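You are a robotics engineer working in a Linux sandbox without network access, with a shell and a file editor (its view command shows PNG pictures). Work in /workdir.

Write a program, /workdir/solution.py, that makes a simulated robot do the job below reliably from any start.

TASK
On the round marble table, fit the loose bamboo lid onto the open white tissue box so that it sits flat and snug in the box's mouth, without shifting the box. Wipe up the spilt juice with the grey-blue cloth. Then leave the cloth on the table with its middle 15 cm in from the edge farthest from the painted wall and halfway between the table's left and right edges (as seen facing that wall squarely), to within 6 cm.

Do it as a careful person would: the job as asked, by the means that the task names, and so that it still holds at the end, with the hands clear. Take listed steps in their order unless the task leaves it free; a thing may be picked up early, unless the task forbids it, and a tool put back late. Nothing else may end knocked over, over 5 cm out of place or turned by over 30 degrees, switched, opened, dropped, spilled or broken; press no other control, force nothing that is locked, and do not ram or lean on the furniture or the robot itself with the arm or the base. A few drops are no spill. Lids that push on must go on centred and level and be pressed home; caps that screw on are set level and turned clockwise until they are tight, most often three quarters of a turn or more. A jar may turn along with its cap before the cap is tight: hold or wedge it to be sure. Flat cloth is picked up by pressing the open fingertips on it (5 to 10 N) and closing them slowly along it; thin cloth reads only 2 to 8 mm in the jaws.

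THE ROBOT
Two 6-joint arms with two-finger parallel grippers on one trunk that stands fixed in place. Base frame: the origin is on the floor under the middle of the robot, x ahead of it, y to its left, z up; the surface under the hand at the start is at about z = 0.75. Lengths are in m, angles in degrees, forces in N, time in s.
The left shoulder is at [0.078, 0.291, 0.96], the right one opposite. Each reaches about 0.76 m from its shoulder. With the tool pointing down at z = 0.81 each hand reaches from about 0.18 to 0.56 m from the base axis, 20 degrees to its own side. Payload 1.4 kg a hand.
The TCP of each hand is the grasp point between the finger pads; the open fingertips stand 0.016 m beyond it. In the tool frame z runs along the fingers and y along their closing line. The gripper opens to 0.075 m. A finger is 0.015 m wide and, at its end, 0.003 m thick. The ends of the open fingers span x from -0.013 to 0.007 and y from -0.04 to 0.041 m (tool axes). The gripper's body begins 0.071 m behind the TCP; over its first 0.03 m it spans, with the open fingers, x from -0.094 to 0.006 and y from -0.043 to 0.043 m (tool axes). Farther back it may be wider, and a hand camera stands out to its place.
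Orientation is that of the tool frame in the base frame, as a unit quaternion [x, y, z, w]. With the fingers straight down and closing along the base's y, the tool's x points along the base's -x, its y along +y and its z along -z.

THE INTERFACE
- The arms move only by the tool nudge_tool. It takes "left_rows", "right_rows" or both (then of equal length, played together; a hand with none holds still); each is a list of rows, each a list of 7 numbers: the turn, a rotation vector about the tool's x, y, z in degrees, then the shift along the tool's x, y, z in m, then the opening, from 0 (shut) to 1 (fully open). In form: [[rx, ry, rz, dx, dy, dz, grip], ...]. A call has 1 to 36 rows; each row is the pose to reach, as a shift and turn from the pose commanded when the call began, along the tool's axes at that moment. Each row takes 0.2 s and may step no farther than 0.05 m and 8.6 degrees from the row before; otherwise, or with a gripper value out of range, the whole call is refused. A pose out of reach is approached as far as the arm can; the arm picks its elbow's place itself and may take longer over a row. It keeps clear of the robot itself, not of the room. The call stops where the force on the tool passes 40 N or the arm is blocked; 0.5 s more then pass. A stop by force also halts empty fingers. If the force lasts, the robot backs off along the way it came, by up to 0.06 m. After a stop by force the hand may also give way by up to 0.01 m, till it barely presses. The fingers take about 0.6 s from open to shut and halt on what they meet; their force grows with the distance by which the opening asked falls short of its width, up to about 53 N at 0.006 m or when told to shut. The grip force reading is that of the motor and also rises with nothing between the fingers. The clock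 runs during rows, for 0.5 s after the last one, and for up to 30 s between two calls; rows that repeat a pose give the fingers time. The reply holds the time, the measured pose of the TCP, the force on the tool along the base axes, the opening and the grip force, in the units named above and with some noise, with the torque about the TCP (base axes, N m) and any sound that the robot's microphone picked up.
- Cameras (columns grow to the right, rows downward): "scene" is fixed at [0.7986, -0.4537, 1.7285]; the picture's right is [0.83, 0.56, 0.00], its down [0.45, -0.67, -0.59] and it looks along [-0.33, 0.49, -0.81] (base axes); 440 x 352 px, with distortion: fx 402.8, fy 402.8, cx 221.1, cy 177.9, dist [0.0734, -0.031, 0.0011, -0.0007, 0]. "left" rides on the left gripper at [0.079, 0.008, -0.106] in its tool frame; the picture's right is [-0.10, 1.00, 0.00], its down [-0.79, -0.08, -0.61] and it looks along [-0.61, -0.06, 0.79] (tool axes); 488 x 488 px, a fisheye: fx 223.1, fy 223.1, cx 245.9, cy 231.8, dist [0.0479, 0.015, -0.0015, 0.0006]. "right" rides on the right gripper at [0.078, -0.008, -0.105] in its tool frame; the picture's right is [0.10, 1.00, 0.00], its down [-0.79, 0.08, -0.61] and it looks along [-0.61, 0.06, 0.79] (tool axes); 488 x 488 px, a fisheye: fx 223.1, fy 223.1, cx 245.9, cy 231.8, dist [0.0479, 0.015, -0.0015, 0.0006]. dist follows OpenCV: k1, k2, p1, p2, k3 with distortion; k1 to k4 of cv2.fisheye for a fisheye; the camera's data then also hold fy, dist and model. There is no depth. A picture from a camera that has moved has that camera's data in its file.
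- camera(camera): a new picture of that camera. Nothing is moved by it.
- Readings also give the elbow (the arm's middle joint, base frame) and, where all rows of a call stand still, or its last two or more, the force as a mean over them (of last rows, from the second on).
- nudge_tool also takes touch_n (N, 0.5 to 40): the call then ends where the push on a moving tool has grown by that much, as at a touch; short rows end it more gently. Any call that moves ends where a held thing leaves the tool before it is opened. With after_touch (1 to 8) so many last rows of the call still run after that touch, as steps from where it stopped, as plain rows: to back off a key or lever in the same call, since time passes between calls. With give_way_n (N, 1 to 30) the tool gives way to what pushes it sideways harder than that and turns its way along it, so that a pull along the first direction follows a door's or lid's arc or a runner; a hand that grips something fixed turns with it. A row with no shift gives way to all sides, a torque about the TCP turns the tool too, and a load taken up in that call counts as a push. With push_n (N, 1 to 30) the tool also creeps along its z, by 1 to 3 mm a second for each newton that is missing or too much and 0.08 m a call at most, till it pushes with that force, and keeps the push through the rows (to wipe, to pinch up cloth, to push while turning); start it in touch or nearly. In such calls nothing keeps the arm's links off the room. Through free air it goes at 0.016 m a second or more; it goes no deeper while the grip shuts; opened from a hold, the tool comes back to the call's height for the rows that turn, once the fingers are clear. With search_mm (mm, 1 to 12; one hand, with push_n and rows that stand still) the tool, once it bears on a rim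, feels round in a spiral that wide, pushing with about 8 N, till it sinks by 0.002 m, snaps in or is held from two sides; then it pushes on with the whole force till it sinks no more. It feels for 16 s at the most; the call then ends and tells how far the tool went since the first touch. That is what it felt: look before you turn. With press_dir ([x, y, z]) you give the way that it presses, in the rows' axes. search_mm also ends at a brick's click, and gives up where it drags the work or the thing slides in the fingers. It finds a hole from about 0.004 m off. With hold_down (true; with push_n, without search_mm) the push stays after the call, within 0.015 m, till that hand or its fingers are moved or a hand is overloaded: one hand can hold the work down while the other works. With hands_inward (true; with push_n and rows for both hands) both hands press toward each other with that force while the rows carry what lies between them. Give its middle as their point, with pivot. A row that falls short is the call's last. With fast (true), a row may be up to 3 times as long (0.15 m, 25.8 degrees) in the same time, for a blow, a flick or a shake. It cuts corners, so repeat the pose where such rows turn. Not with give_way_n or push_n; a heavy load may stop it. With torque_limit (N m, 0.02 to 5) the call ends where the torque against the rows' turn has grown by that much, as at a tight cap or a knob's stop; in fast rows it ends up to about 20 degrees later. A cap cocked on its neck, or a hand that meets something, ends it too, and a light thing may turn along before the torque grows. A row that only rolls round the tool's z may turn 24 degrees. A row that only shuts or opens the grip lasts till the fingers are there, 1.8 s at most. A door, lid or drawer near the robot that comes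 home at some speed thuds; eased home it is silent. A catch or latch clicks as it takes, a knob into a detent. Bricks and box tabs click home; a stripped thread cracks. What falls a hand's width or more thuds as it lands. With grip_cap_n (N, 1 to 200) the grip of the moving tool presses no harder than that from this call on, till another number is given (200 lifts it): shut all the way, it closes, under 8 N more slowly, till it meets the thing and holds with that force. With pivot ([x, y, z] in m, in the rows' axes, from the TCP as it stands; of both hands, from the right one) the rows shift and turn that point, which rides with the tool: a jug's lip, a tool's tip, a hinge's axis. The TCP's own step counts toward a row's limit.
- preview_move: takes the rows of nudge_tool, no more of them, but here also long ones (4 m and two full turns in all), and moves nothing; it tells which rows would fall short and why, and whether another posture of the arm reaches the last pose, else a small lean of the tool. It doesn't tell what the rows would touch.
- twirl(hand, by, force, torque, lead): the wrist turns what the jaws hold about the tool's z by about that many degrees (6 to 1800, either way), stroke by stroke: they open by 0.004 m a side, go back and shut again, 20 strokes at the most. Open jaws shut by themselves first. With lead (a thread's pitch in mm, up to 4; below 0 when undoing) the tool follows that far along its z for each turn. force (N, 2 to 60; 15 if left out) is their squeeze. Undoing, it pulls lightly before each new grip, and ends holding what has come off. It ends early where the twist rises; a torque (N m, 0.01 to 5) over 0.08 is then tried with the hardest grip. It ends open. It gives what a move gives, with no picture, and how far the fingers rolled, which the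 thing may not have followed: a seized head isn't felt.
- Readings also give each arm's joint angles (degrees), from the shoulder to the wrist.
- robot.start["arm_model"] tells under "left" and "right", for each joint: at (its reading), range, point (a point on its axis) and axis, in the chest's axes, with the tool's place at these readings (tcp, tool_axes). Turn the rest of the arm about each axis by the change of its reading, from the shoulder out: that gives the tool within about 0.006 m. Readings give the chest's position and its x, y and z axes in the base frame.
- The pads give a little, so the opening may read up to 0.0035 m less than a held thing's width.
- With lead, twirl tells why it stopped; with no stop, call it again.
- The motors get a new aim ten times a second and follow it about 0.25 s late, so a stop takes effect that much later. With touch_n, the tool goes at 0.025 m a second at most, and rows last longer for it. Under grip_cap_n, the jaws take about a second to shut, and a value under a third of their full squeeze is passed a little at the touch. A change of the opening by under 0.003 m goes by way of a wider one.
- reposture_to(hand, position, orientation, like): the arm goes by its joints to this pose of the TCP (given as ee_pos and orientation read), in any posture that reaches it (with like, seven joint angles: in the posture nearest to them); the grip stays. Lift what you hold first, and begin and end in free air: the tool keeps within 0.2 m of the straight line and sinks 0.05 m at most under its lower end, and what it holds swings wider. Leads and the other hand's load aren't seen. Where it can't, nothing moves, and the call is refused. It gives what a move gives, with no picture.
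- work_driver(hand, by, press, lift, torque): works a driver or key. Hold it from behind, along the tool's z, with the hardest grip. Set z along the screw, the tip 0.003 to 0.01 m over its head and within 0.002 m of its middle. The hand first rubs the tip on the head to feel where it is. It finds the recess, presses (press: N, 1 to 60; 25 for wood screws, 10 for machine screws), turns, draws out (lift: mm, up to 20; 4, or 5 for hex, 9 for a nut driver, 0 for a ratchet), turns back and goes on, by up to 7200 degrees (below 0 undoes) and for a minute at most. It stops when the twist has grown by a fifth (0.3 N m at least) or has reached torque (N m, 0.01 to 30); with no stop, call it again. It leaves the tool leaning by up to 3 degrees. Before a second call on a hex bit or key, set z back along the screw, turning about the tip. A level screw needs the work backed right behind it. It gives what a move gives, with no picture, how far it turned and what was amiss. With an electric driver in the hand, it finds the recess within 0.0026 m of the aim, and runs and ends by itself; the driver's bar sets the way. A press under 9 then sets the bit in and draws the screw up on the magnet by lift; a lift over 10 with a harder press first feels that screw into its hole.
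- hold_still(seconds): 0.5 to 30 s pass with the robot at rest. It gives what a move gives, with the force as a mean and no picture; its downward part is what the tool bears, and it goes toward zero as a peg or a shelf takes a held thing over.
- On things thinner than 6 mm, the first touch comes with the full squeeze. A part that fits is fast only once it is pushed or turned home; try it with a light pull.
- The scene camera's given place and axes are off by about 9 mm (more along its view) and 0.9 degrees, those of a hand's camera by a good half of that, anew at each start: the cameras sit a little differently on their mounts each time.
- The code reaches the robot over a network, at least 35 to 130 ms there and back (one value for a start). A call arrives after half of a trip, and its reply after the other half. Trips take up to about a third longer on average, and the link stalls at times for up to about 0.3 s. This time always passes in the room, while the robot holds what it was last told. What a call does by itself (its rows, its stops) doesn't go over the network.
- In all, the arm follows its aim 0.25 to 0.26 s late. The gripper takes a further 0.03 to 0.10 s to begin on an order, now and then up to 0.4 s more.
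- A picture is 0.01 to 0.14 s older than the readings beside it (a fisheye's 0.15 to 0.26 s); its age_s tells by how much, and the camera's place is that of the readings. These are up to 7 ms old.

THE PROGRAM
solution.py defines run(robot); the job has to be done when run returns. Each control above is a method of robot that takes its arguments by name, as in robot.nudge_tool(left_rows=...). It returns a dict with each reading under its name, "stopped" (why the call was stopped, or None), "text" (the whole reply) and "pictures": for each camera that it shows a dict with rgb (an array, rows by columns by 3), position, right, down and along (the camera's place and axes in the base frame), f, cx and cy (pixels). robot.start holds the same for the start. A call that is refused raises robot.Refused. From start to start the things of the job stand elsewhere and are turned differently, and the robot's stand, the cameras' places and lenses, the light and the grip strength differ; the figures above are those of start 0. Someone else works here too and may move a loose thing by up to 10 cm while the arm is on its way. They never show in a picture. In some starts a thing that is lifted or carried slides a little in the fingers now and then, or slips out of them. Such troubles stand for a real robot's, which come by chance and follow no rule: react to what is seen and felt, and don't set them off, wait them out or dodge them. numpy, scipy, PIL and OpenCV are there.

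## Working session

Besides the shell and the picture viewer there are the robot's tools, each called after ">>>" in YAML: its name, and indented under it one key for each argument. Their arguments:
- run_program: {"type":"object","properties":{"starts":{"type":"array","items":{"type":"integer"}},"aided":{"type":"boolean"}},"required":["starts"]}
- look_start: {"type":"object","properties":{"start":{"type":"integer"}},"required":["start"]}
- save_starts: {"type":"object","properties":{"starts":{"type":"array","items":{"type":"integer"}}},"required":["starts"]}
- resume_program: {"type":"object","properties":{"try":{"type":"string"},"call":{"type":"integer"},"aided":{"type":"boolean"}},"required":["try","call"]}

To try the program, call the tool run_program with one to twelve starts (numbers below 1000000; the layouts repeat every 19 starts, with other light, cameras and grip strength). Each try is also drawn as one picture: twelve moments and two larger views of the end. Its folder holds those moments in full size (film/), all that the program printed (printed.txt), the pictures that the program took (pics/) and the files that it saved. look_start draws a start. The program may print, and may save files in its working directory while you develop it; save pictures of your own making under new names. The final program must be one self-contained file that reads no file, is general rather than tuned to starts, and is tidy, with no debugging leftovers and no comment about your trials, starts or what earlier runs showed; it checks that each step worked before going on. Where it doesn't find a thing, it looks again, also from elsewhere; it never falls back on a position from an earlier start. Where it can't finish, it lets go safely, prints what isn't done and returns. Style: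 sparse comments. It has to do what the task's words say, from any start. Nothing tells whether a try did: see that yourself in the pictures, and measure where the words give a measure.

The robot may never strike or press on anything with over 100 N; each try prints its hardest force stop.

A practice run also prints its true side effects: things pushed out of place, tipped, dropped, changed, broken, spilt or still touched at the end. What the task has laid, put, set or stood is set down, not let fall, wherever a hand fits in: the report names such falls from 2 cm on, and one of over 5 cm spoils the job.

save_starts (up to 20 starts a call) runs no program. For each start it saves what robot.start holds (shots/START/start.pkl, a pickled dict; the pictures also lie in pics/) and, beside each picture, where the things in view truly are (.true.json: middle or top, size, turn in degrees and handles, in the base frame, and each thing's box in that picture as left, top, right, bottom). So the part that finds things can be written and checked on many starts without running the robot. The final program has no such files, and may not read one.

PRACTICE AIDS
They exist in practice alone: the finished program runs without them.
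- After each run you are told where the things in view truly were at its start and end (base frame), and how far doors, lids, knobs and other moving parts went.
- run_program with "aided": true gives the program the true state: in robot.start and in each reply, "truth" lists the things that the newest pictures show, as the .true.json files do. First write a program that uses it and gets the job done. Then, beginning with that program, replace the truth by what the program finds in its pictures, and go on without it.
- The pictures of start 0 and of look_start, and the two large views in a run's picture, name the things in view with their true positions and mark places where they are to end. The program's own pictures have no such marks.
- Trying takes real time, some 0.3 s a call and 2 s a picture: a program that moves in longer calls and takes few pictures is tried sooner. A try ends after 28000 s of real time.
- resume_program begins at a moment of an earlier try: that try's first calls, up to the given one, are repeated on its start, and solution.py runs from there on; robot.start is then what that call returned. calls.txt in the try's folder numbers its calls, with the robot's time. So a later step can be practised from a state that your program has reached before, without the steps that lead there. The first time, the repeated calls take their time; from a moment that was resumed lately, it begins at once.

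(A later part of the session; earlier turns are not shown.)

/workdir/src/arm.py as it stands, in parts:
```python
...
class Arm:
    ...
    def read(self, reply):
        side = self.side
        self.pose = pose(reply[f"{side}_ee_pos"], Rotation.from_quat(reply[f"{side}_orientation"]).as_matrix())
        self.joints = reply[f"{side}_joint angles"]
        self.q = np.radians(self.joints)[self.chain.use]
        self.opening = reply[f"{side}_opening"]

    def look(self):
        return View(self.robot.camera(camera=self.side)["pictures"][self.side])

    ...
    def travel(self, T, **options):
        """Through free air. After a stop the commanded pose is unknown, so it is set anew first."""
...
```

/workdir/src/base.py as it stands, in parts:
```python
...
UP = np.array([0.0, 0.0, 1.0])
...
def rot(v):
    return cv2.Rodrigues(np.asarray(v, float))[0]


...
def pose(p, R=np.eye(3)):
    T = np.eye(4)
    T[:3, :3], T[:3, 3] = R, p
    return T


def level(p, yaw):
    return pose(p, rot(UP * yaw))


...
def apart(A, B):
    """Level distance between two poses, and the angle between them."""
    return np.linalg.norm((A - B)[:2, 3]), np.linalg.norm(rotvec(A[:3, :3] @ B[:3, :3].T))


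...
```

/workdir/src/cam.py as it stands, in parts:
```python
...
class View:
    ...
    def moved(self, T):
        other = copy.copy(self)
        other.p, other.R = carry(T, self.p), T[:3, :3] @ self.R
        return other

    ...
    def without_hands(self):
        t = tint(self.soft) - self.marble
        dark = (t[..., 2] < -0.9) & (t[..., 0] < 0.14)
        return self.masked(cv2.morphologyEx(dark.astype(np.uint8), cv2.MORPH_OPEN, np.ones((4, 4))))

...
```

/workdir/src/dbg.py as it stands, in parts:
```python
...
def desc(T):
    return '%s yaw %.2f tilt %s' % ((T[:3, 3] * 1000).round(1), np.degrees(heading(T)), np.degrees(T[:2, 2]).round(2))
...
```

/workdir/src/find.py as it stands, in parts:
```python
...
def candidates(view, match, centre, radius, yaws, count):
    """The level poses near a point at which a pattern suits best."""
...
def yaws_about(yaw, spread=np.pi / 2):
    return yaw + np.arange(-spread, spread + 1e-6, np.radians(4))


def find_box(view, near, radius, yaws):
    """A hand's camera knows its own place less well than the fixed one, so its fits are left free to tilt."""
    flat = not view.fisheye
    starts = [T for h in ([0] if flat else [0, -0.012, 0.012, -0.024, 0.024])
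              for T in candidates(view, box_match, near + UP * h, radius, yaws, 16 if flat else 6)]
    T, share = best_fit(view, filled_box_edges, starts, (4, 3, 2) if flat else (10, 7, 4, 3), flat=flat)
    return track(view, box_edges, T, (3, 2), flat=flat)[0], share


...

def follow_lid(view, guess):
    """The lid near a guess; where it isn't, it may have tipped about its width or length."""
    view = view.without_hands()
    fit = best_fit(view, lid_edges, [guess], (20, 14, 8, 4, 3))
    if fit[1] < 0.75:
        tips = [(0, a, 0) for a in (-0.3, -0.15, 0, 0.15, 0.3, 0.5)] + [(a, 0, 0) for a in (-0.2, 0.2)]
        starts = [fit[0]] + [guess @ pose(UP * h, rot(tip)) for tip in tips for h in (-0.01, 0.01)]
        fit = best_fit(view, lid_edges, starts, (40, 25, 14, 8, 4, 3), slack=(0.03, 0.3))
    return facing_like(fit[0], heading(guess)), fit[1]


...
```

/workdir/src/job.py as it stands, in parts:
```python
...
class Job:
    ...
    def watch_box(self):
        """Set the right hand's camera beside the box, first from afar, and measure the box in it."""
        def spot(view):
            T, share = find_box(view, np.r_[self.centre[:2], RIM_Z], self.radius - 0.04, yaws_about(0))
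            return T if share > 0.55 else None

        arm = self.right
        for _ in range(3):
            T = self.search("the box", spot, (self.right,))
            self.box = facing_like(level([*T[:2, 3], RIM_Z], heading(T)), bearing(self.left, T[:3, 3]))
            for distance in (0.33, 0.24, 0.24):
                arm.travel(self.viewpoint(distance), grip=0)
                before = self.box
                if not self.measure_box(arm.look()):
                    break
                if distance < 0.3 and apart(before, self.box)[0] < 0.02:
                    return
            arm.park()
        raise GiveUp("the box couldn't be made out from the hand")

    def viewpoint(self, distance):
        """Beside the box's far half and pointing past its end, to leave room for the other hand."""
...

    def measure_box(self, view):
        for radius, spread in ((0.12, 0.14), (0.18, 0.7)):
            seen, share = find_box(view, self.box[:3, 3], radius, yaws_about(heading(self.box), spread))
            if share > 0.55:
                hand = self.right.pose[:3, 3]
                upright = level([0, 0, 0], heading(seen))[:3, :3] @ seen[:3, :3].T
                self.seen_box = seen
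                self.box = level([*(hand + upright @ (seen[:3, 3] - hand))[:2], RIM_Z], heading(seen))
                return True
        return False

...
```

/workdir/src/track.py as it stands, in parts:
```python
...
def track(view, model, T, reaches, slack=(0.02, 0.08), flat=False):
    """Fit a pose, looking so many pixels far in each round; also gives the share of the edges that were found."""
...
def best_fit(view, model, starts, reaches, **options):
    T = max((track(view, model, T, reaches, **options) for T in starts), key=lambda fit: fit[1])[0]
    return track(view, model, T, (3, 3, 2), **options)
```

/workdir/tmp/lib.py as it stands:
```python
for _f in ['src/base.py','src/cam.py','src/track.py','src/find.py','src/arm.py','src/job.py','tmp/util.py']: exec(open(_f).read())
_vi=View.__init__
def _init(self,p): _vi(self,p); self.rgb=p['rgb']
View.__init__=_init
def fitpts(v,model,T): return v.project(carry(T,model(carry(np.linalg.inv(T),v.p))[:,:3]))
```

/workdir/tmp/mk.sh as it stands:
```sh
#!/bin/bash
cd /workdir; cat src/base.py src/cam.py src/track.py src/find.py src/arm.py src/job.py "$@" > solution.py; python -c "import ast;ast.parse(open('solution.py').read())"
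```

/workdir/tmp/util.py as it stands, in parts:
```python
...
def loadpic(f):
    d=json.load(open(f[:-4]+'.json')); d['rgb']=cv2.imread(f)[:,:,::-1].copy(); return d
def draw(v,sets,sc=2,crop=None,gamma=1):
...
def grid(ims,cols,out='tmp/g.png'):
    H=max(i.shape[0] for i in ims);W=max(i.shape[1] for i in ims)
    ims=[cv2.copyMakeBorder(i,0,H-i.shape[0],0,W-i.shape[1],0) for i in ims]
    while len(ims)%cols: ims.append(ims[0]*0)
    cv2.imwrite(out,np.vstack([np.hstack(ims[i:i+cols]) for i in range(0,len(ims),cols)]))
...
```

View /workdir/tmp/g.png

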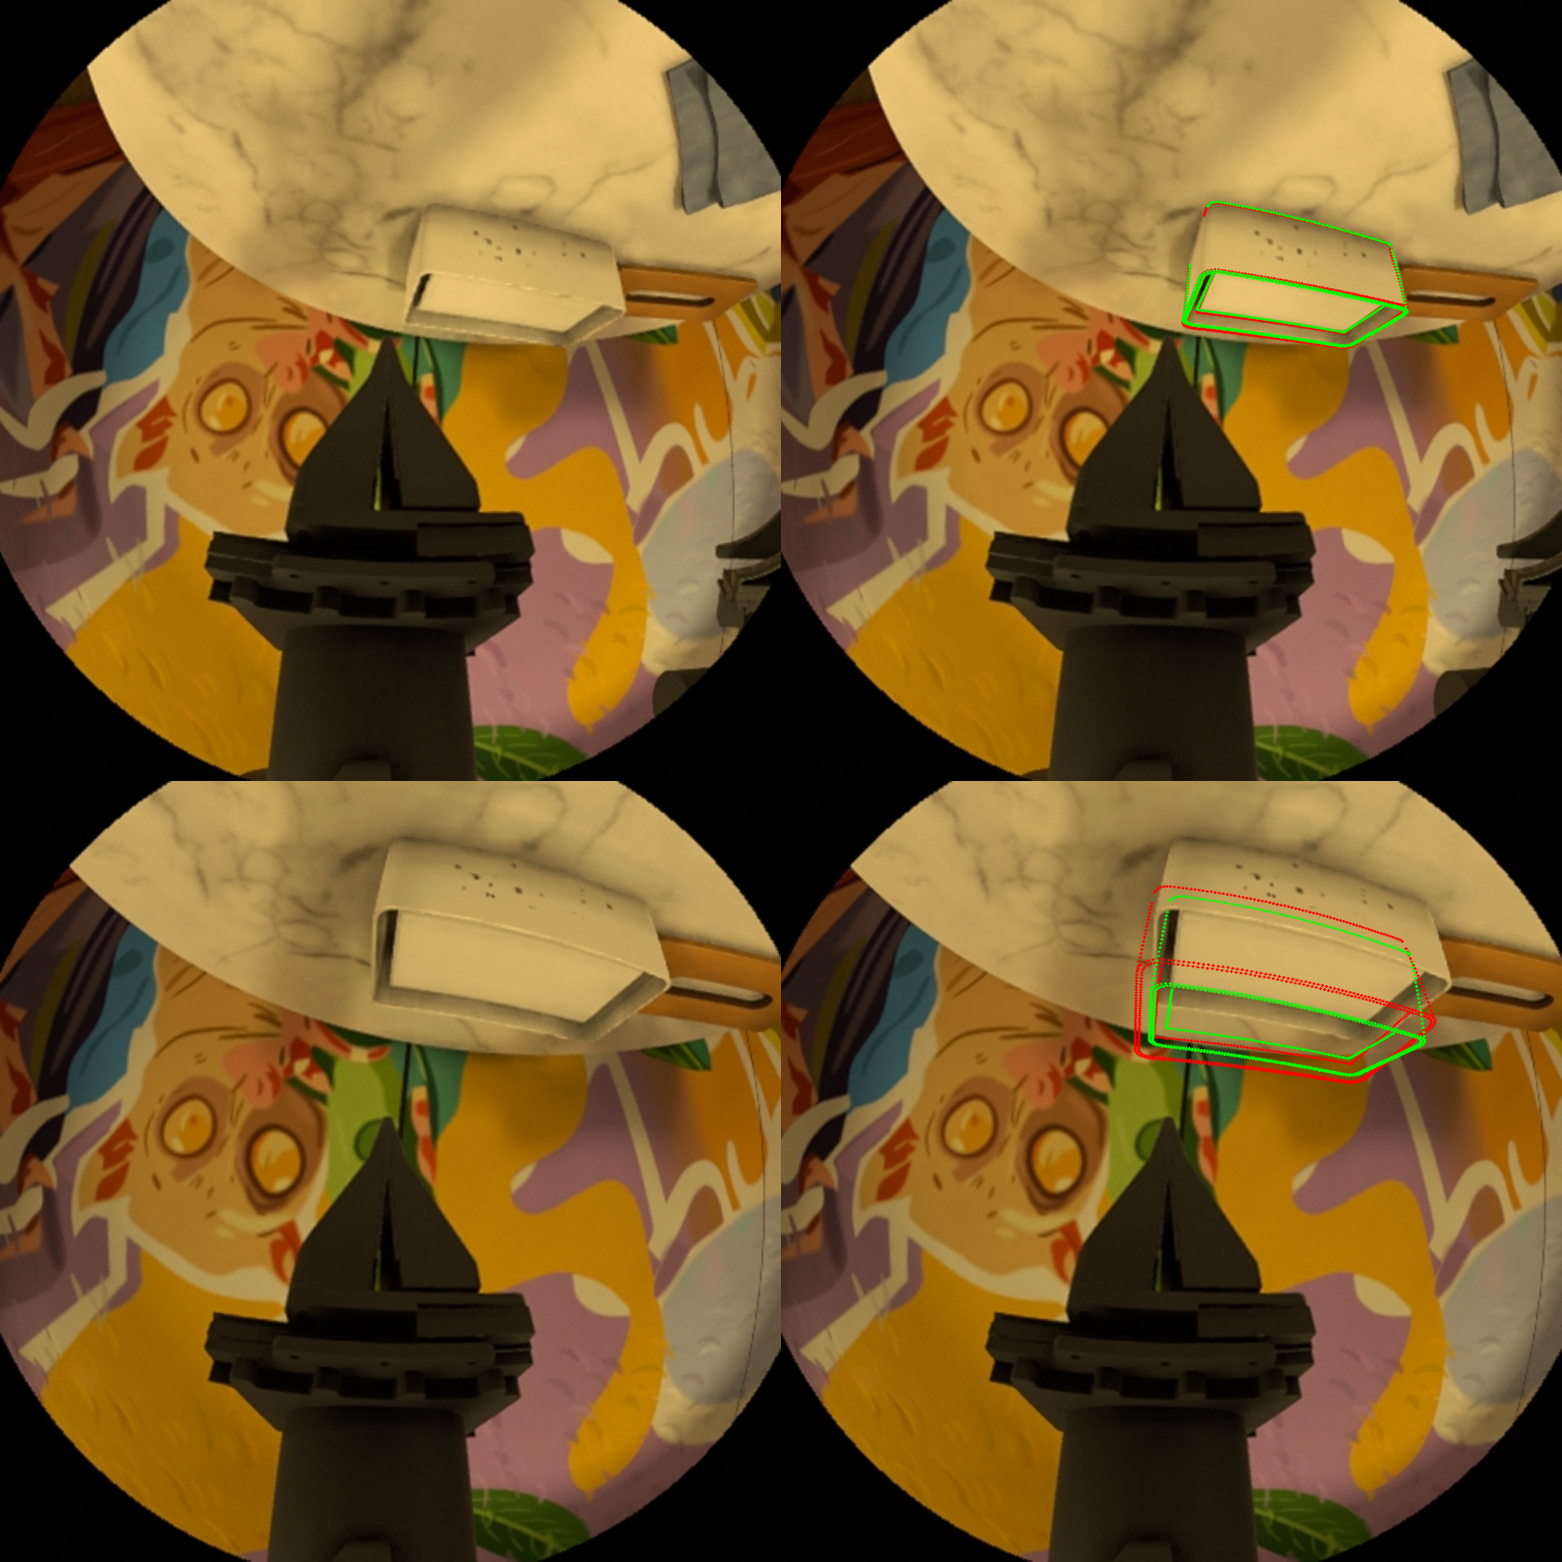

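```bash
cd /workdir; for n in 005 007 015 023; do python -c "
import json;d=json.load(open('runs/014_start11/pics/${n}_right.json'));print({k:v for k,v in d.items() if k in('position','along','down','right','age_s')})"; done; sed -n 1,12p runs/014_start11/calls.txt | cut -c1-400; ls runs/014_start11
cat > tmp/b.py <<'E'
exec(open('tmp/lib.py').read())
ims=[]
for f in ['runs/014_start11/pics/007_right.png','runs/014_start11/pics/015_right.png','runs/014_start11/pics/023_right.png']:
    v=View(loadpic(f))
    B0=level([.598,.1075,.824],np.radians(-46.7))
    best=[]
    for a in np.radians(np.arange(-14,14.1,2)):
      for b in np.radians(np.arange(-6,6.1,2)):
        R=rot(v.R[:,0]*a+v.R[:,1]*b); D=pose(v.p-R@v.p,R)
        T,s=track(v,filled_box_edges,D@B0,(10,7,4,3))
        best.append((s,np.degrees(a),np.degrees(b),T))
    best.sort(key=lambda x:-x[0])
    for s,a,b,T in best[:4]: print(round(s,2),a,b,desc(T))
    T=best[0][3]
    ims.append(draw(v,[(fitpts(v,filled_box_edges,T),(0,255,0))],2.5,(200,0,488,220)))
grid(ims,2)
E
python tmp/b.py
```

```text
{'position': [0.4833, -0.2206, 0.9968], 'right': [-0.779, 0.6244, -0.0569], 'down': [0.1476, 0.2708, 0.9512], 'along': [0.6094, 0.7326, -0.3031], 'age_s': 0.223}
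{'position': [0.5048, -0.1157, 0.982], 'right': [-0.7601, 0.6481, -0.0472], 'down': [0.1269, 0.2192, 0.9674], 'along': [0.6373, 0.7293, -0.2488], 'age_s': 0.22}
{'position': [0.5061, -0.1185, 0.9865], 'right': [-0.7616, 0.6458, -0.0534], 'down': [0.1121, 0.2125, 0.9707], 'along': [0.6382, 0.7334, -0.2341], 'age_s': 0.23}
{'position': [0.5059, -0.116, 0.9912], 'right': [-0.7628, 0.6441, -0.0583], 'down': [0.1095, 0.2174, 0.9699], 'along': [0.6374, 0.7334, -0.2363], 'age_s': 0.233}
1 0.1 s camera
2 0.2 s camera
3 5.3 s nudge_tool
4 5.3 s camera
5 8.0 s nudge_tool
6 8.1 s camera
7 14.7 s nudge_tool
8 14.7 s camera
9 19.9 s nudge_tool
10 20.0 s camera
11 22.7 s nudge_tool
12 22.8 s camera
calls.txt
film
film.png
pics
printed.txt
solution.py
0.85 8.0 2.0 [0.578  0.0999 0.7898] yaw -45.56 tilt [6.28 3.02]
0.85 6.000000000000001 4.0 [0.578  0.1    0.7897] yaw -45.51 tilt [6.3  2.97]
0.85 8.0 4.0 [0.578  0.0999 0.7898] yaw -45.52 tilt [6.29 2.99]
0.85 6.000000000000001 2.0 [0.578  0.1    0.7897] yaw -45.54 tilt [6.29 2.99]
0.84 4.0 0.0 [0.5824 0.1021 0.7986] yaw -45.52 tilt [5.43 2.51]
0.84 6.000000000000001 0.0 [0.5824 0.1021 0.7986] yaw -45.54 tilt [5.43 2.52]
0.84 6.000000000000001 4.0 [0.5824 0.1022 0.7985] yaw -45.47 tilt [5.45 2.48]
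0.84 4.0 4.0 [0.5824 0.1022 0.7985] yaw -45.46 tilt [5.46 2.46]
0.86 10.0 4.0 [0.5734 0.0976 0.7896] yaw -45.66 tilt [6.6  3.22]
0.86 6.000000000000001 4.0 [0.5735 0.0976 0.7896] yaw -45.64 tilt [6.6  3.17]
0.86 8.0 2.0 [0.5734 0.0976 0.7896] yaw -45.67 tilt [6.59 3.21]
0.86 6.000000000000001 2.0 [0.5735 0.0976 0.7896] yaw -45.66 tilt [6.59 3.19]
```

```bash
cd /workdir; python - <<'E'
import re
s=open('src/find.py').read()
old=s[s.index('def find_box('):s.index('def follow_lid(')]
new='''def tipped_candidates(view, match, centre, radius, yaws, tips, count):
    """The same for a camera that may point higher or lower than it reads, by these angles."""
    axis = np.cross(UP, centre - view.p)
    for tip in tips:
        R = rot(tip * axis / np.linalg.norm(axis))
        fix = pose(view.p - R @ view.p, R)
        for T in candidates(view.moved(fix), match, centre, radius, yaws, count):
            yield np.linalg.inv(fix) @ T


def find_box(view, near, radius, yaws):
    """A hand's camera knows its own place less well than the fixed one, so its fits are left free to tilt."""
    flat = not view.fisheye
    tips = [0] if flat else np.radians(np.arange(-12, 13, 3))
    starts = tipped_candidates(view, box_match, near, radius, yaws, tips, 16 if flat else 3)
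    T, share = best_fit(view, filled_box_edges, starts, (4, 3, 2) if flat else (10, 7, 4, 3), flat=flat)
    return track(view, box_edges, T, (3, 2), flat=flat)[0], share


def find_lid(view, near, radius, yaws, heights=(0,), slack=(0.02, 0.08)):
    flat, view = not view.fisheye, view.without_hands()
    tips = [0] if flat or len(heights) > 1 else np.radians([0, -6, 6])
    starts = [T for h in heights for T in tipped_candidates(view, lid_match, near + UP * h, radius, yaws, tips, 4)]
    return best_fit(view, lid_edges, starts, (4, 3, 2) if flat else (20, 14, 8, 4, 3), flat=flat, slack=slack)


'''
s=s.replace(old,new)
open('src/find.py','w').write(s)
E
cat > tmp/b.py <<'E'
exec(open('tmp/lib.py').read())
import time
for d,c,n in [('014_start6',[.665,.043],9),('014_start11',[.595,.113],9),('011_start0',[.63,.148],3)]:
  for f in sorted(glob.glob(f'runs/{d}/pics/*right.png'))[1:n]:
    v=View(loadpic(f)); t0=time.time()
    B,s=find_box(v,np.r_[c,.832],.12,yaws_about(-np.pi/4,.14)); t1=time.time()
    print(f[5:],desc(B),round(s,2),round(t1-t0,1))
E
python tmp/b.py
```

```text
014_start6/pics/005_right.png [0.6617 0.0367 0.8377] yaw -43.96 tilt [-0.81  0.97] 0.53 1.9
014_start6/pics/011_right.png [0.6621 0.0368 0.8372] yaw -43.84 tilt [-0.89  0.91] 0.55 1.8
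014_start6/pics/017_right.png [0.662  0.0368 0.8374] yaw -43.91 tilt [-0.92  0.92] 0.54 2.0
014_start11/pics/005_right.png [0.5983 0.1079 0.824 ] yaw -46.80 tilt [1.74 0.86] 0.67 1.8
014_start11/pics/007_right.png [0.5777 0.0998 0.79  ] yaw -45.37 tilt [6.48 2.94] 0.85 1.9
014_start11/pics/013_right.png [0.5981 0.1075 0.8239] yaw -46.68 tilt [1.86 0.83] 0.67 1.9
014_start11/pics/015_right.png [0.5822 0.1022 0.7987] yaw -45.30 tilt [5.64 2.36] 0.84 1.9
014_start11/pics/021_right.png [0.5983 0.1077 0.8244] yaw -46.78 tilt [1.74 0.71] 0.65 2.0
014_start11/pics/023_right.png [0.5731 0.0974 0.79  ] yaw -45.60 tilt [6.77 3.27] 0.86 1.9
011_start0/pics/003_right.png [0.6395 0.1518 0.8213] yaw -43.73 tilt [1.38 0.46] 0.64 1.8
011_start0/pics/005_right.png [0.6399 0.1543 0.828 ] yaw -44.22 tilt [1.11 0.86] 0.88 1.6
```

```bash
cd /workdir; python - <<'E'
s=open('src/job.py').read()
s=s.replace('''            for distance in (0.33, 0.24, 0.24):
                arm.travel(self.viewpoint(distance), grip=0)
                before = self.box
                if not self.measure_box(arm.look()):
                    break
                if distance < 0.3 and apart(before, self.box)[0] < 0.02:''','''            for distance, least in ((0.33, 0.42), (0.24, 0.6), (0.24, 0.6)):
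                arm.travel(self.viewpoint(distance), grip=0)
                before = self.box
                if not self.measure_box(arm.look(), least):
                    break
                if distance < 0.3 and apart(before, self.box)[0] < 0.03:''')
s=s.replace('def measure_box(self, view):','def measure_box(self, view, least=0.6):')
s=s.replace('''            if share > 0.55:
                hand = self.right.pose''','''            if share > least:
                hand = self.right.pose''')
open('src/job.py','w').write(s)
E
tmp/mk.sh src/dbg.py
```

```text
(no output)
```

>>> run_program:
  starts: [6,11]
  aided: true

```text
start 6: the program ran to its end; ended at 180 s after 108 calls; force stops 0; side effects: none; picture: runs/015_start6/film.png
truly, at the start (base frame, m): bamboo lid middle [0.513, 0.217, 0.756], turned -142.0 degrees; mouth top [0.665, 0.043, 0.827], turned -45.0 degrees; microfibre cloth middle [0.373, -0.054, 0.757], its own corners [[0.456, -0.127, 0.772], [0.478, -0.122, 0.753], [0.477, -0.123, 0.757], [0.451, -0.126, 0.757]], 26% lying open; round marble table top [0.603, -0.033, 0.75], turned -45.0 degrees
truly, at the end (base frame, m): bamboo lid middle [0.664, 0.039, 0.837], turned 135.0 degrees; mouth top [0.665, 0.043, 0.827], turned -45.0 degrees; microfibre cloth middle [0.433, -0.208, 0.766], its own corners [[0.493, -0.19, 0.751], [0.506, -0.154, 0.752], [0.508, -0.168, 0.751], [0.489, -0.186, 0.752]], 17% lying open; round marble table top [0.603, -0.033, 0.75], turned -45.0 degrees
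  
#76 t110 n r [ 0.3706 -0.0493  0.7731] F [0.92, 0.34, 7.28] op 0.0288  
#77 t112 n r [ 0.3708 -0.0486  0.7738] F [0.89, 0.47, 7.06] op 0.0152  
#78 t113 n r [ 0.3714 -0.0497  0.774 ] F [0.42, 0.12, 7.5] op 0.0108  
#79 t115 n r [ 0.3652 -0.0541  0.7847] F [-0.3, -1.0, -1.9] op 0.0105  
    take_cloth None
#80 t118 n r [ 0.4732 -0.2903  0.8124] F [-5.5, -0.5, 0.2] op 0.0105  
#81 t120 n r [ 0.4753 -0.29    0.8003] F [-0.9, 0.9, 1.8] op 0.0105  
#82 t121 n r [ 0.4762 -0.2902  0.7898] F [-0.6, -0.2, 2.4] op 0.0105  
#83 t122 n r [ 0.4776 -0.2897  0.7839] F [-1.7, 0.7, 4.0] op 0.0105  
#84 t123 n r [ 0.4798 -0.2903  0.7808] F [-2.8, 0.7, 6.5] op 0.0105  
#85 t124 n r [ 0.4806 -0.29    0.7794] F [-1.7, 0.5, 6.3] op 0.0105  
#86 t125 n r [ 0.4805 -0.29    0.779 ] F [-3.5, 0.5, 6.3] op 0.0105  
#87 t133 n r [ 0.494  -0.3389  0.777 ] F [1.4, -2.7, 6.2] op 0.0105  
#88 t139 n r [ 0.4736 -0.3022  0.7775] F [-6.5, -2.7, 5.3] op 0.0105  
#89 t142 n r [ 0.4366 -0.1062  0.7785] F [-5.7, -6.4, 5.3] op 0.0105  
#90 look scene micro [0.441, -0.111, 0.766] yNone tNone 0.813
    juice_left []
#91 t145 n r [ 0.4727 -0.29    0.8112] F [-9.5, 0.1, 0.0] op 0.0105  
#92 t147 n r [ 0.4754 -0.2895  0.799 ] F [-1.6, -0.3, 1.0] op 0.0105  
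#93 t148 n r [ 0.4768 -0.2893  0.7887] F [-1.7, -0.2, 1.4] op 0.0105  
#94 t149 n r [ 0.4788 -0.2894  0.7828] F [-0.7, -0.2, 4.5] op 0.0105  
#95 t150 n r [ 0.4798 -0.2895  0.7802] F [-1.9, 0.2, 5.5] op 0.0105  
#96 t151 n r [ 0.48   -0.2897  0.7797] F [-0.6, 0.9, 5.9] op 0.0105  
#97 t159 n r [ 0.4934 -0.3379  0.7773] F [7.9, -2.9, 4.7] op 0.0105  
#98 t165 n r [ 0.4741 -0.3025  0.7777] F [-5.6, -2.8, 5.5] op 0.0105  
#99 t168 n r [ 0.4368 -0.1065  0.7786] F [-3.6, -4.6, 5.2] op 0.0105  
#100 look scene micro [0.442, -0.112, 0.767] yNone tNone 0.813
    juice_left []
#101 t170 n r [ 0.4284 -0.2156  0.7908] F [5.0, 2.4, -2.0] op 0.0105  
#102 t172 n r [ 0.4305 -0.215   0.7856] F [-1.9, -0.9, 2.0] op 0.0105  
#103 t173 n r [ 0.4313 -0.2151  0.7831] F [-2.0, 0.7, 3.7] op 0.0105  
#104 t174 n r [ 0.4319 -0.215   0.7825] F [-1.5, -0.2, 4.8] op 0.0105  
#105 t176 n r [ 0.4324 -0.2154  0.7778] F [-0.24, 0.2, 2.44] op 0.0745  
#106 t178 n r [ 0.4285 -0.2164  0.9149] F [-0.3, 0.4, -1.8] op 0.0745  
#107 t180 n r [ 0.2418 -0.2197  1.0197] F [2.7, 0.2, 1.6] op 0.0745  
#108 look scene micro [0.433, -0.208, 0.766] yNone tNone 0.802
    find_cloth [ 0.4343 -0.2134  0.768 ]
Done: the lid is seated, the juice is gone and the cloth lies 0.5 cm from its place.

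start 11: the program ran to its end; ended at 510 s after 366 calls; force stops 5, the hardest at 40 N; side effects: none; picture: runs/015_start11/film.png
truly, at the start (base frame, m): bamboo lid middle [0.411, 0.286, 0.756], turned -28.0 degrees; mouth top [0.595, 0.113, 0.827], turned -45.0 degrees; microfibre cloth middle [0.303, 0.016, 0.757], its own corners [[0.385, -0.056, 0.772], [0.407, -0.051, 0.753], [0.406, -0.053, 0.757], [0.381, -0.056, 0.757]], 26% lying open; round marble table top [0.533, 0.038, 0.75], turned -45.0 degrees; tissue middle [0.592, 0.111, 0.818], its own corners [[0.497, 0.147, 0.818], [0.629, 0.016, 0.818], [0.629, 0.016, 0.819], [0.497, 0.147, 0.819]], 55% lying open; tissue stack middle [0.595, 0.113, 0.786], turned -45.0 degrees; tissue box middle [0.595, 0.113, 0.791], turned -45.0 degrees
truly, at the end (base frame, m): bamboo lid middle [0.444, 0.309, 0.756], turned -30.0 degrees; mouth top [0.59, 0.118, 0.827], turned -46.0 degrees; microfibre cloth middle [0.303, 0.016, 0.757], its own corners [[0.385, -0.056, 0.772], [0.407, -0.051, 0.753], [0.406, -0.053, 0.757], [0.381, -0.056, 0.757]], 26% lying open; round marble table top [0.533, 0.038, 0.75], turned -45.0 degrees
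  lid_over_box [-2.  -5.5 22.2] yaw -0.07 tilt [-0.09 -0.09]
#349 t483 n l [0.5407 0.1017 0.854 ] F [1.5, 0.3, 4.6] op 0.0462  stops so far: 5, the hardest at 40 N
#350 look right bambo [0.586, 0.112, 0.841] y-49.0 t3 [0.828, 0.855] tissu [0.59, 0.118, 0.791] y-45.0 t0 [0.75, 0.832]
    follow_lid ([592.9 109.8 843.2] yaw -49.70 tilt [0.46 3.32], 0.861)
    lid_over_box [-1.  -6.8 15.8] yaw -0.41 tilt [-0.16 -0.64]
    is_seated False
#351 t486 n l [0.5361 0.1037 0.8944] F [0.4, -0.3, -3.4] op 0.0462  stops so far: 5, the hardest at 40 N
#352 look right bambo [0.581, 0.114, 0.879] y-49.0 t2 [0.868, 0.89] tissu [0.59, 0.118, 0.791] y-45.0 t0 [0.75, 0.832]
    follow_lid ([590.4 113.3 880.1] yaw -49.04 tilt [2.93 2.79], 0.723)
    lid_over_box [-3.9 -8.4 52.8] yaw 0.36 tilt [1.85 0.89]
    seat_lid False
#353 t489 n l [0.395  0.287  0.9069] F [3.5, -0.3, -0.7] op 0.0462  stops so far: 5, the hardest at 40 N
#354 t492 n l [0.3916 0.2876 0.7787] F [0.2, -0.4, 1.7] op 0.0462  stops so far: 5, the hardest at 40 N
#355 t493 n l [0.3972 0.2883 0.7746] F [-0.1, -0.6, 1.3] op 0.0462  stops so far: 5, the hardest at 40 N
#356 t494 n l [0.4006 0.2882 0.7719] F [0.2, -1.0, 2.5] op 0.0462  stops so far: 5, the hardest at 40 N
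#357 t495 n l [0.4019 0.2883 0.7705] F [-1.0, 0.3, 3.4] op 0.0462  stops so far: 5, the hardest at 40 N
#358 t496 n l [0.4028 0.288  0.7691] F [-1.2, -0.3, 3.1] op 0.0462  stops so far: 5, the hardest at 40 N
#359 t497 n l [0.4029 0.2879 0.7686] F [-1.4, 0.2, 4.1] op 0.0462  stops so far: 5, the hardest at 40 N
#360 t498 n l [0.4072 0.2948 0.7697] F [-0.81, 1.97, 4.89] op 0.0752  stops so far: 5, the hardest at 40 N
#361 t500 n l [0.3955 0.2926 0.9168] F [-0.8, -0.1, -2.7] op 0.0753  stops so far: 5, the hardest at 40 N
#362 t503 n l [0.2399 0.417  1.0184] F [-1.8, -2.0, -1.9] op 0.0753  stops so far: 5, the hardest at 40 N
#363 look right bambo [0.444, 0.309, 0.756] y-30.0 t0 [0.75, 0.763] tissu [0.59, 0.118, 0.791] y-45.0 t0 [0.75, 0.832]
    follow_lid ([589.3  98.9 856.5] yaw -46.91 tilt [2.25 1.3 ], 0.239)
Stopped, as the lid wouldn't go into the mouth. Not done: fit the lid; wipe up the juice; leave the cloth at its place.
#364 t505 n l [0.24   0.4171 1.0185] F [-2.12, -1.72, -2.18] op 0.0753  stops so far: 5, the hardest at 40 N
#365 t507 n r [ 0.5896 -0.0195  0.9406] F [-0.33, -0.3, 0.13] op 0.0752  stops so far: 5, the hardest at 40 N
#366 t510 n r [ 0.2417 -0.2183  1.017 ] F [0.9, 1.2, 1.7] op 0.0752  stops so far: 5, the hardest at 40 N
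```

```bash
cd /workdir; sed -n 1,150p runs/015_start6/printed.txt | cut -c1-190
```

```text
#1 look scene bambo [0.513, 0.217, 0.756] y-142.0 t0 [0.75, 0.763]
    find_table ([ 0.5983 -0.0329  0.75  ], 0.401)
#2 look scene bambo [0.513, 0.217, 0.756] y-142.0 t0 [0.75, 0.763]
    find_box ([661.3  43.9 832. ] yaw -43.54 tilt [ 0. -0.], 0.819)
    viewpoint [ 625.4 -166.8  961.6] yaw -131.54 tilt [24.42 27.56]
#3 t6 n r [ 0.6277 -0.166   0.9658] F [-4.9, -0.3, -0.6] op 0.0  
#4 look right bambo [0.513, 0.217, 0.756] y-142.0 t0 [0.75, 0.763] tissu [0.665, 0.043, 0.791] y-45.0 t0 [0.75, 0.832]
    find_box ([661.6  36.7 837.5] yaw -43.87 tilt [-0.69  0.9 ], 0.542)
    viewpoint [658.8 -85.7 995.9] yaw -131.87 tilt [31.33 34.95]
#5 t10 n r [ 0.6595 -0.0873  0.9997] F [-8.0, -1.7, -2.6] op 0.0  
#6 look right bambo [0.513, 0.217, 0.756] y-142.0 t0 [0.75, 0.763] tissu [0.665, 0.043, 0.791] y-45.0 t0 [0.75, 0.832]
    find_box ([666.   36.2 836.4] yaw -42.31 tilt [-1.09  0.68], 0.652)
#7 look scene bambo [0.513, 0.217, 0.756] y-142.0 t0 [0.75, 0.763] tissu [0.665, 0.043, 0.791] y-45.0 t0 [0.75, 0.832]
    find_lid ([505.  216.6 763. ] yaw 38.24 tilt [ 0. -0.], 0.949)
    spot_lid [505.  216.6 763. ] yaw 38.24 tilt [0. 0.]
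    is_seated False
    plan_grip ([505.  216.6 763. ] yaw 38.24 tilt [0. 0.], [-35. -40.   4.] yaw 180.00 tilt [36.83  0.  ])
#8 t16 n l [0.5004 0.1633 0.8916] F [-4.6, 3.9, -0.4] op 0.0748  
#9 look left bambo [0.513, 0.217, 0.756] y-142.0 t0 [0.75, 0.763] tissu [0.665, 0.043, 0.791] y-45.0 t0 [0.75, 0.832]
    find_lid ([518.1 216.1 758.8] yaw 38.92 tilt [0.94 1.03], 0.973)
#10 t20 n l [0.5184 0.1622 0.8125] F [-0.4, -0.6, 2.1] op 0.0748  
#11 look left bambo [0.513, 0.217, 0.756] y-142.0 t0 [0.75, 0.763] tissu [0.665, 0.043, 0.791] y-45.0 t0 [0.75, 0.832]
    follow_lid ([519.  219.  759.2] yaw 39.16 tilt [0.8  1.13], 0.963)
#12 t22 n l [0.5151 0.1672 0.7693] F [-4.7, 1.2, 2.3] op 0.0748  
#13 t23 n l [0.5154 0.1664 0.7648] F [-3.8, 1.5, 1.6] op 0.0747  
#14 t24 n l [0.5155 0.1665 0.7646] F [-5.1, 2.3, 4.6] op 0.0746  
#15 look left bambo [0.513, 0.217, 0.756] y-142.0 t0 [0.75, 0.763] tissu [0.665, 0.043, 0.791] y-45.0 t0 [0.75, 0.832]
    follow_lid ([518.3 218.7 758.9] yaw 39.20 tilt [0.88 0.88], 0.759)
    straddle [518.3 218.7 758.9] yaw 39.20 tilt [0.88 0.88]
#16 t26 n l [0.5178 0.1654 0.7649] F [-2.01, 0.01, 4.72] op 0.0463  
#17 look left bambo [0.515, 0.214, 0.757] y-142.0 t0 [0.75, 0.763] tissu [0.665, 0.043, 0.791] y-45.0 t0 [0.75, 0.832]
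    follow_lid ([520.6 215.7 758.9] yaw 39.42 tilt [0.93 0.8 ], 0.760)
#18 t29 n l [0.5105 0.1677 0.8975] F [0.3, 0.0, -2.5] op 0.0463  
#19 look left bambo [0.507, 0.216, 0.888] y-142.0 t3 [0.876, 0.9] tissu [0.665, 0.043, 0.791] y-45.0 t0 [0.75, 0.832]
    follow_lid ([514.  219.2 892. ] yaw 39.45 tilt [3.55 0.16], 0.717)
    pick_lid [-24.2  37.5  26.4] yaw 179.64 tilt [-36.59  -0.41]
#20 t33 n l [0.6049 0.036  0.9005] F [-14.2, 5.4, -3.3] op 0.0463  
#21 look right bambo [0.653, 0.042, 0.891] y136.0 t1 [0.881, 0.9] tissu [0.665, 0.043, 0.791] y-45.0 t0 [0.75, 0.832]
    follow_lid ([652.7  37.1 901.2] yaw -41.57 tilt [-1.85 -0.87], 0.738)
    lid_over_box [-9.  -8.1 65. ] yaw 0.74 tilt [ 0.48 -1.66]
#22 t35 n l [0.6135 0.0313 0.9033] F [8.0, -2.6, 0.5] op 0.0463  
#23 t38 n l [0.6181 0.0353 0.8716] F [0.2, -1.1, 0.7] op 0.0463  
#24 look right bambo [0.666, 0.041, 0.861] y136.0 t1 [0.853, 0.868] tissu [0.665, 0.043, 0.791] y-45.0 t0 [0.75, 0.832]
    follow_lid ([667.   37.5 870.9] yaw -41.73 tilt [-1.95  0.5 ], 0.804)
    lid_over_box [ 0.6  1.7 34.5] yaw 0.58 tilt [-0.52 -0.72]
#25 t39 n l [0.6135 0.0336 0.8883] F [-4.0, 2.2, -1.5] op 0.0463  
#26 t42 n l [0.6156 0.0362 0.8581] F [-5.6, 1.4, -0.7] op 0.0463  
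#27 look right bambo [0.664, 0.041, 0.847] y135.0 t1 [0.838, 0.856] tissu [0.665, 0.043, 0.791] y-45.0 t0 [0.75, 0.832]
    follow_lid ([666.1  37.8 855.6] yaw -42.37 tilt [-0.39  0.75], 0.908)
    lid_over_box [-0.6  1.2 19.2] yaw -0.07 tilt [0.47 0.52]
#28 t43 n l [0.6116 0.0331 0.8799] F [-9.1, 4.3, -4.0] op 0.0463  
#29 t46 n l [0.6164 0.0345 0.8628] F [0.6, -1.2, 0.7] op 0.0463  
#30 look right bambo [0.665, 0.04, 0.852] y136.0 t1 [0.844, 0.86] tissu [0.665, 0.043, 0.791] y-45.0 t0 [0.75, 0.832]
    follow_lid ([666.9  36.  861. ] yaw -42.32 tilt [-1.11  1.13], 0.665)
    lid_over_box [ 1.4  0.5 24.6] yaw -0.02 tilt [-0.31  0.31]
#31 t49 n l [0.6166 0.034  0.8482] F [5.3, -2.3, 3.9] op 0.0463  
#32 look right bambo [0.665, 0.04, 0.838] y135.0 t1 [0.83, 0.846] tissu [0.665, 0.043, 0.791] y-45.0 t0 [0.75, 0.832]
    follow_lid ([666.9  35.1 847.2] yaw -42.80 tilt [-1.63  0.77], 0.950)
    lid_over_box [ 1.7 -0.2 10.8] yaw -0.49 tilt [-0.46 -0.3 ]
    is_seated False
#33 t51 n l [0.6162 0.0351 0.9112] F [-4.0, 1.2, 0.6] op 0.0463  
#34 look right bambo [0.665, 0.04, 0.901] y135.0 t1 [0.893, 0.909] tissu [0.665, 0.043, 0.791] y-45.0 t0 [0.75, 0.832]
    follow_lid ([664.9  34.6 911.3] yaw -42.17 tilt [-1.27  1.02], 0.688)
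    lid_over_box [ 1.9 -1.7 74.9] yaw 0.14 tilt [-0.36  0.12]
#35 t53 n l [0.6082 0.0372 0.873 ] F [6.5, -3.4, -3.2] op 0.0463  
#36 t56 n l [0.6137 0.0375 0.857 ] F [0.9, -0.7, 0.7] op 0.0463  
#37 look right bambo [0.662, 0.043, 0.846] y135.0 t1 [0.837, 0.854] tissu [0.665, 0.043, 0.791] y-45.0 t0 [0.75, 0.832]
    follow_lid ([664.2  38.9 854.7] yaw -42.61 tilt [-0.66  0.41], 0.938)
    lid_over_box [-2.7  0.8 18.3] yaw -0.30 tilt [0.5  0.09]
#38 t57 n l [0.6102 0.0344 0.8812] F [9.7, -3.6, -1.4] op 0.0463  
#39 t60 n l [0.6145 0.0353 0.8625] F [0.2, -0.8, 0.0] op 0.0463  
#40 look right bambo [0.663, 0.041, 0.852] y136.0 t1 [0.845, 0.859] tissu [0.665, 0.043, 0.791] y-45.0 t0 [0.75, 0.832]
    follow_lid ([664.8  36.9 860.9] yaw -42.02 tilt [-1.22  0.9 ], 0.706)
    lid_over_box [-0.9 -0.2 24.5] yaw 0.29 tilt [-0.24  0.07]
#41 t63 n l [0.6165 0.0343 0.849 ] F [-2.7, 1.0, 2.2] op 0.0463  
#42 look right bambo [0.665, 0.04, 0.839] y136.0 t1 [0.831, 0.848] tissu [0.665, 0.043, 0.791] y-45.0 t0 [0.75, 0.832]
    follow_lid ([665.9  34.7 849.1] yaw -43.36 tilt [-2.69  1.02], 0.920)
    lid_over_box [ 1.2 -1.2 12.7] yaw -1.05 tilt [-1.41 -0.83]
    is_seated False
#43 t66 n l [0.6147 0.0351 0.9076] F [-1.3, -0.1, -0.7] op 0.0463  
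#44 look right bambo [0.663, 0.041, 0.897] y136.0 t1 [0.889, 0.904] tissu [0.665, 0.043, 0.791] y-45.0 t0 [0.75, 0.832]
    follow_lid ([662.5  35.9 906.7] yaw -42.18 tilt [-1.09  0.7 ], 0.692)
    lid_over_box [-0.9 -2.3 70.3] yaw 0.13 tilt [-0.01  0.01]
#45 t68 n l [0.6086 0.0356 0.8806] F [12.0, -5.5, -1.6] op 0.0463  
#46 t70 n l [0.6131 0.037  0.8606] F [-0.2, -0.6, 0.8] op 0.0463  
#47 look right bambo [0.661, 0.043, 0.85] y136.0 t1 [0.842, 0.857] tissu [0.665, 0.043, 0.791] y-45.0 t0 [0.75, 0.832]
    follow_lid ([663.8  38.7 858.7] yaw -41.97 tilt [-1.09  0.62], 0.860)
    lid_over_box [-2.8  0.4 22.4] yaw 0.34 tilt [ 0.04 -0.05]
#48 t72 n l [0.6085 0.0332 0.8831] F [10.4, -3.1, 0.0] op 0.0463  
#49 t75 n l [0.6124 0.0356 0.8615] F [1.1, -0.2, 0.1] op 0.0463  
#50 look right bambo [0.66, 0.04, 0.85] y135.0 t1 [0.843, 0.858] tissu [0.665, 0.043, 0.791] y-45.0 t0 [0.75, 0.832]
    follow_lid ([663.   36.3 859.4] yaw -42.61 tilt [-1.04  0.67], 0.875)
    lid_over_box [-1.8 -1.9 23.1] yaw -0.30 tilt [0.04 0.02]
#51 t77 n l [0.6134 0.035  0.8483] F [4.8, -1.5, 2.3] op 0.0463  
#52 look right bambo [0.662, 0.04, 0.838] y135.0 t1 [0.83, 0.845] tissu [0.665, 0.043, 0.791] y-45.0 t0 [0.75, 0.832]
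    follow_lid ([664.7  36.1 846.6] yaw -42.87 tilt [-1.17  0.64], 0.958)
    lid_over_box [-0.6 -0.9 10.2] yaw -0.56 tilt [-0.04 -0.09]
    is_seated True
#53 t78 n l [0.6153 0.0341 0.8478] F [2.8, -0.6, 4.6] op 0.0461  
    seat_lid True
#54 t80 n l [0.6149 0.0338 0.8483] F [0.43, -0.08, -0.09] op 0.0622  
#55 t82 n l [0.6179 0.0333 0.8828] F [-3.5, 1.5, -1.1] op 0.0622  
#56 t84 n l [0.6183 0.0333 0.927 ] F [-4.0, 1.0, 0.2] op 0.0622  
#57 t88 n l [0.2426 0.4183 1.0175] F [0.8, 0.2, -0.7] op 0.0622  
#58 look right bambo [0.664, 0.039, 0.837] y135.0 t2 [0.828, 0.845] tissu [0.665, 0.043, 0.791] y-45.0 t0 [0.75, 0.832]
    follow_lid ([666.6  35.1 845.6] yaw -42.93 tilt [-0.47  1.58], 0.972)
    is_seated True
#59 t92 n r [ 0.2425 -0.2181  1.0203] F [3.2, 0.6, 2.3] op 0.0  
#60 look scene micro [0.373, -0.054, 0.757] yNone tNone 0.778
    find_lid ([659.   41.9 840. ] yaw -44.31 tilt [ 0. -0.], 0.970)
#61 look scene micro [0.373, -0.054, 0.757] yNone tNone 0.778
    find_table ([ 0.6029 -0.0372  0.75  ], 0.399)
#62 look scene micro [0.373, -0.054, 0.757] yNone tNone 0.778
    find_lid ([662.9  38.2 840. ] yaw -44.26 tilt [0. 0.], 0.971)
    find_wall [0.6947 0.7193 0.    ]
#63 look scene micro [0.373, -0.054, 0.757] yNone tNone 0.778
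    find_lid ([662.9  38.2 840. ] yaw -44.29 tilt [0. 0.], 0.971)
    SURVEY box [663.   38.2 832. ] yaw -42.31 tilt [0. 0.] centre [ 0.6029 -0.0372  0.75  ] 0.39914156702169296 goal [ 0.4299 -0.2165  0.75  ] spill n=668 [ 0.473 -0.29   0.75 ]
#64 t96 n r [ 0.2413 -0.2187  1.0194] F [1.17, 0.29, 0.92] op 0.0749  
#65 t97 n r [ 0.2413 -0.2187  1.0194] F [1.36, 0.02, 0.91] op 0.0749  
#66 look scene micro [0.373, -0.054, 0.757] yNone tNone 0.778
    find_cloth [ 0.3845 -0.0632  0.768 ]
#67 t100 n r [ 0.3842 -0.0643  0.9017] F [-3.8, -1.7, 0.1] op 0.0749  
#68 look right micro [0.373, -0.054, 0.757] yNone tNone 0.778
    find_cloth [ 0.3725 -0.053   0.768 ]
#69 t101 n r [ 0.3743 -0.0535  0.8293] F [-1.5, -1.7, 2.1] op 0.0749  
#70 look right micro [0.373, -0.054, 0.757] yNone tNone 0.778
    find_cloth [ 0.3678 -0.0531  0.768 ]
#71 t103 n r [ 0.371  -0.0526  0.7808] F [0.7, 0.7, 1.0] op 0.0749  
#72 t104 n r [ 0.3711 -0.0523  0.7741] F [-0.1, -1.5, 4.2] op 0.0749  
#73 t106 n r [ 0.371  -0.0522  0.7732] F [-0.7, -0.9, 6.7] op 0.0749  
#74 t107 n r [ 0.3706 -0.0509  0.7733] F [-2.86, -2.64, 6.88] op 0.0601  
#75 t108 n r [ 0.3705 -0.0495  0.7731] F [0.63, -0.1, 6.54] op 0.0444  
#76 t110 n r [ 0.3706 -0.0493  0.7731] F [0.92, 0.34, 7.28] op 0.0288  
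#77 t112 n r [ 0.3708 -0.0486  0.7738] F [0.89, 0.47, 7.06] op 0.0152  
#78 t113 n r [ 0.3714 -0.0497  0.774 ] F [0.42, 0.12, 7.5] op 0.0108  
#79 t115 n r [ 0.3652 -0.0541  0.7847] F [-0.3, -1.0, -1.9] op 0.0105  
    take_cloth None
#80 t118 n r [ 0.4732 -0.2903  0.8124] F [-5.5, -0.5, 0.2] op 0.0105  
#81 t120 n r [ 0.4753 -0.29    0.8003] F [-0.9, 0.9, 1.8] op 0.0105  
#82 t121 n r [ 0.4762 -0.2902  0.7898] F [-0.6, -0.2, 2.4] op 0.0105  
#83 t122 n r [ 0.4776 -0.2897  0.7839] F [-1.7, 0.7, 4.0] op 0.0105  
#84 t123 n r [ 0.4798 -0.2903  0.7808] F [-2.8, 0.7, 6.5] op 0.0105  
#85 t124 n r [ 0.4806 -0.29    0.7794] F [-1.7, 0.5, 6.3] op 0.0105  
#86 t125 n r [ 0.4805 -0.29    0.779 ] F [-3.5, 0.5, 6.3] op 0.0105  
#87 t133 n r [ 0.494  -0.3389  0.777 ] F [1.4, -2.7, 6.2] op 0.0105  
#88 t139 n r [ 0.4736 -0.3022  0.7775] F [-6.5, -2.7, 5.3] op 0.0105  
#89 t142 n r [ 0.4366 -0.1062  0.7785] F [-5.7, -6.4, 5.3] op 0.0105  
#90 look scene micro [0.441, -0.111, 0.766] yNone tNone 0.813
    juice_left []
```

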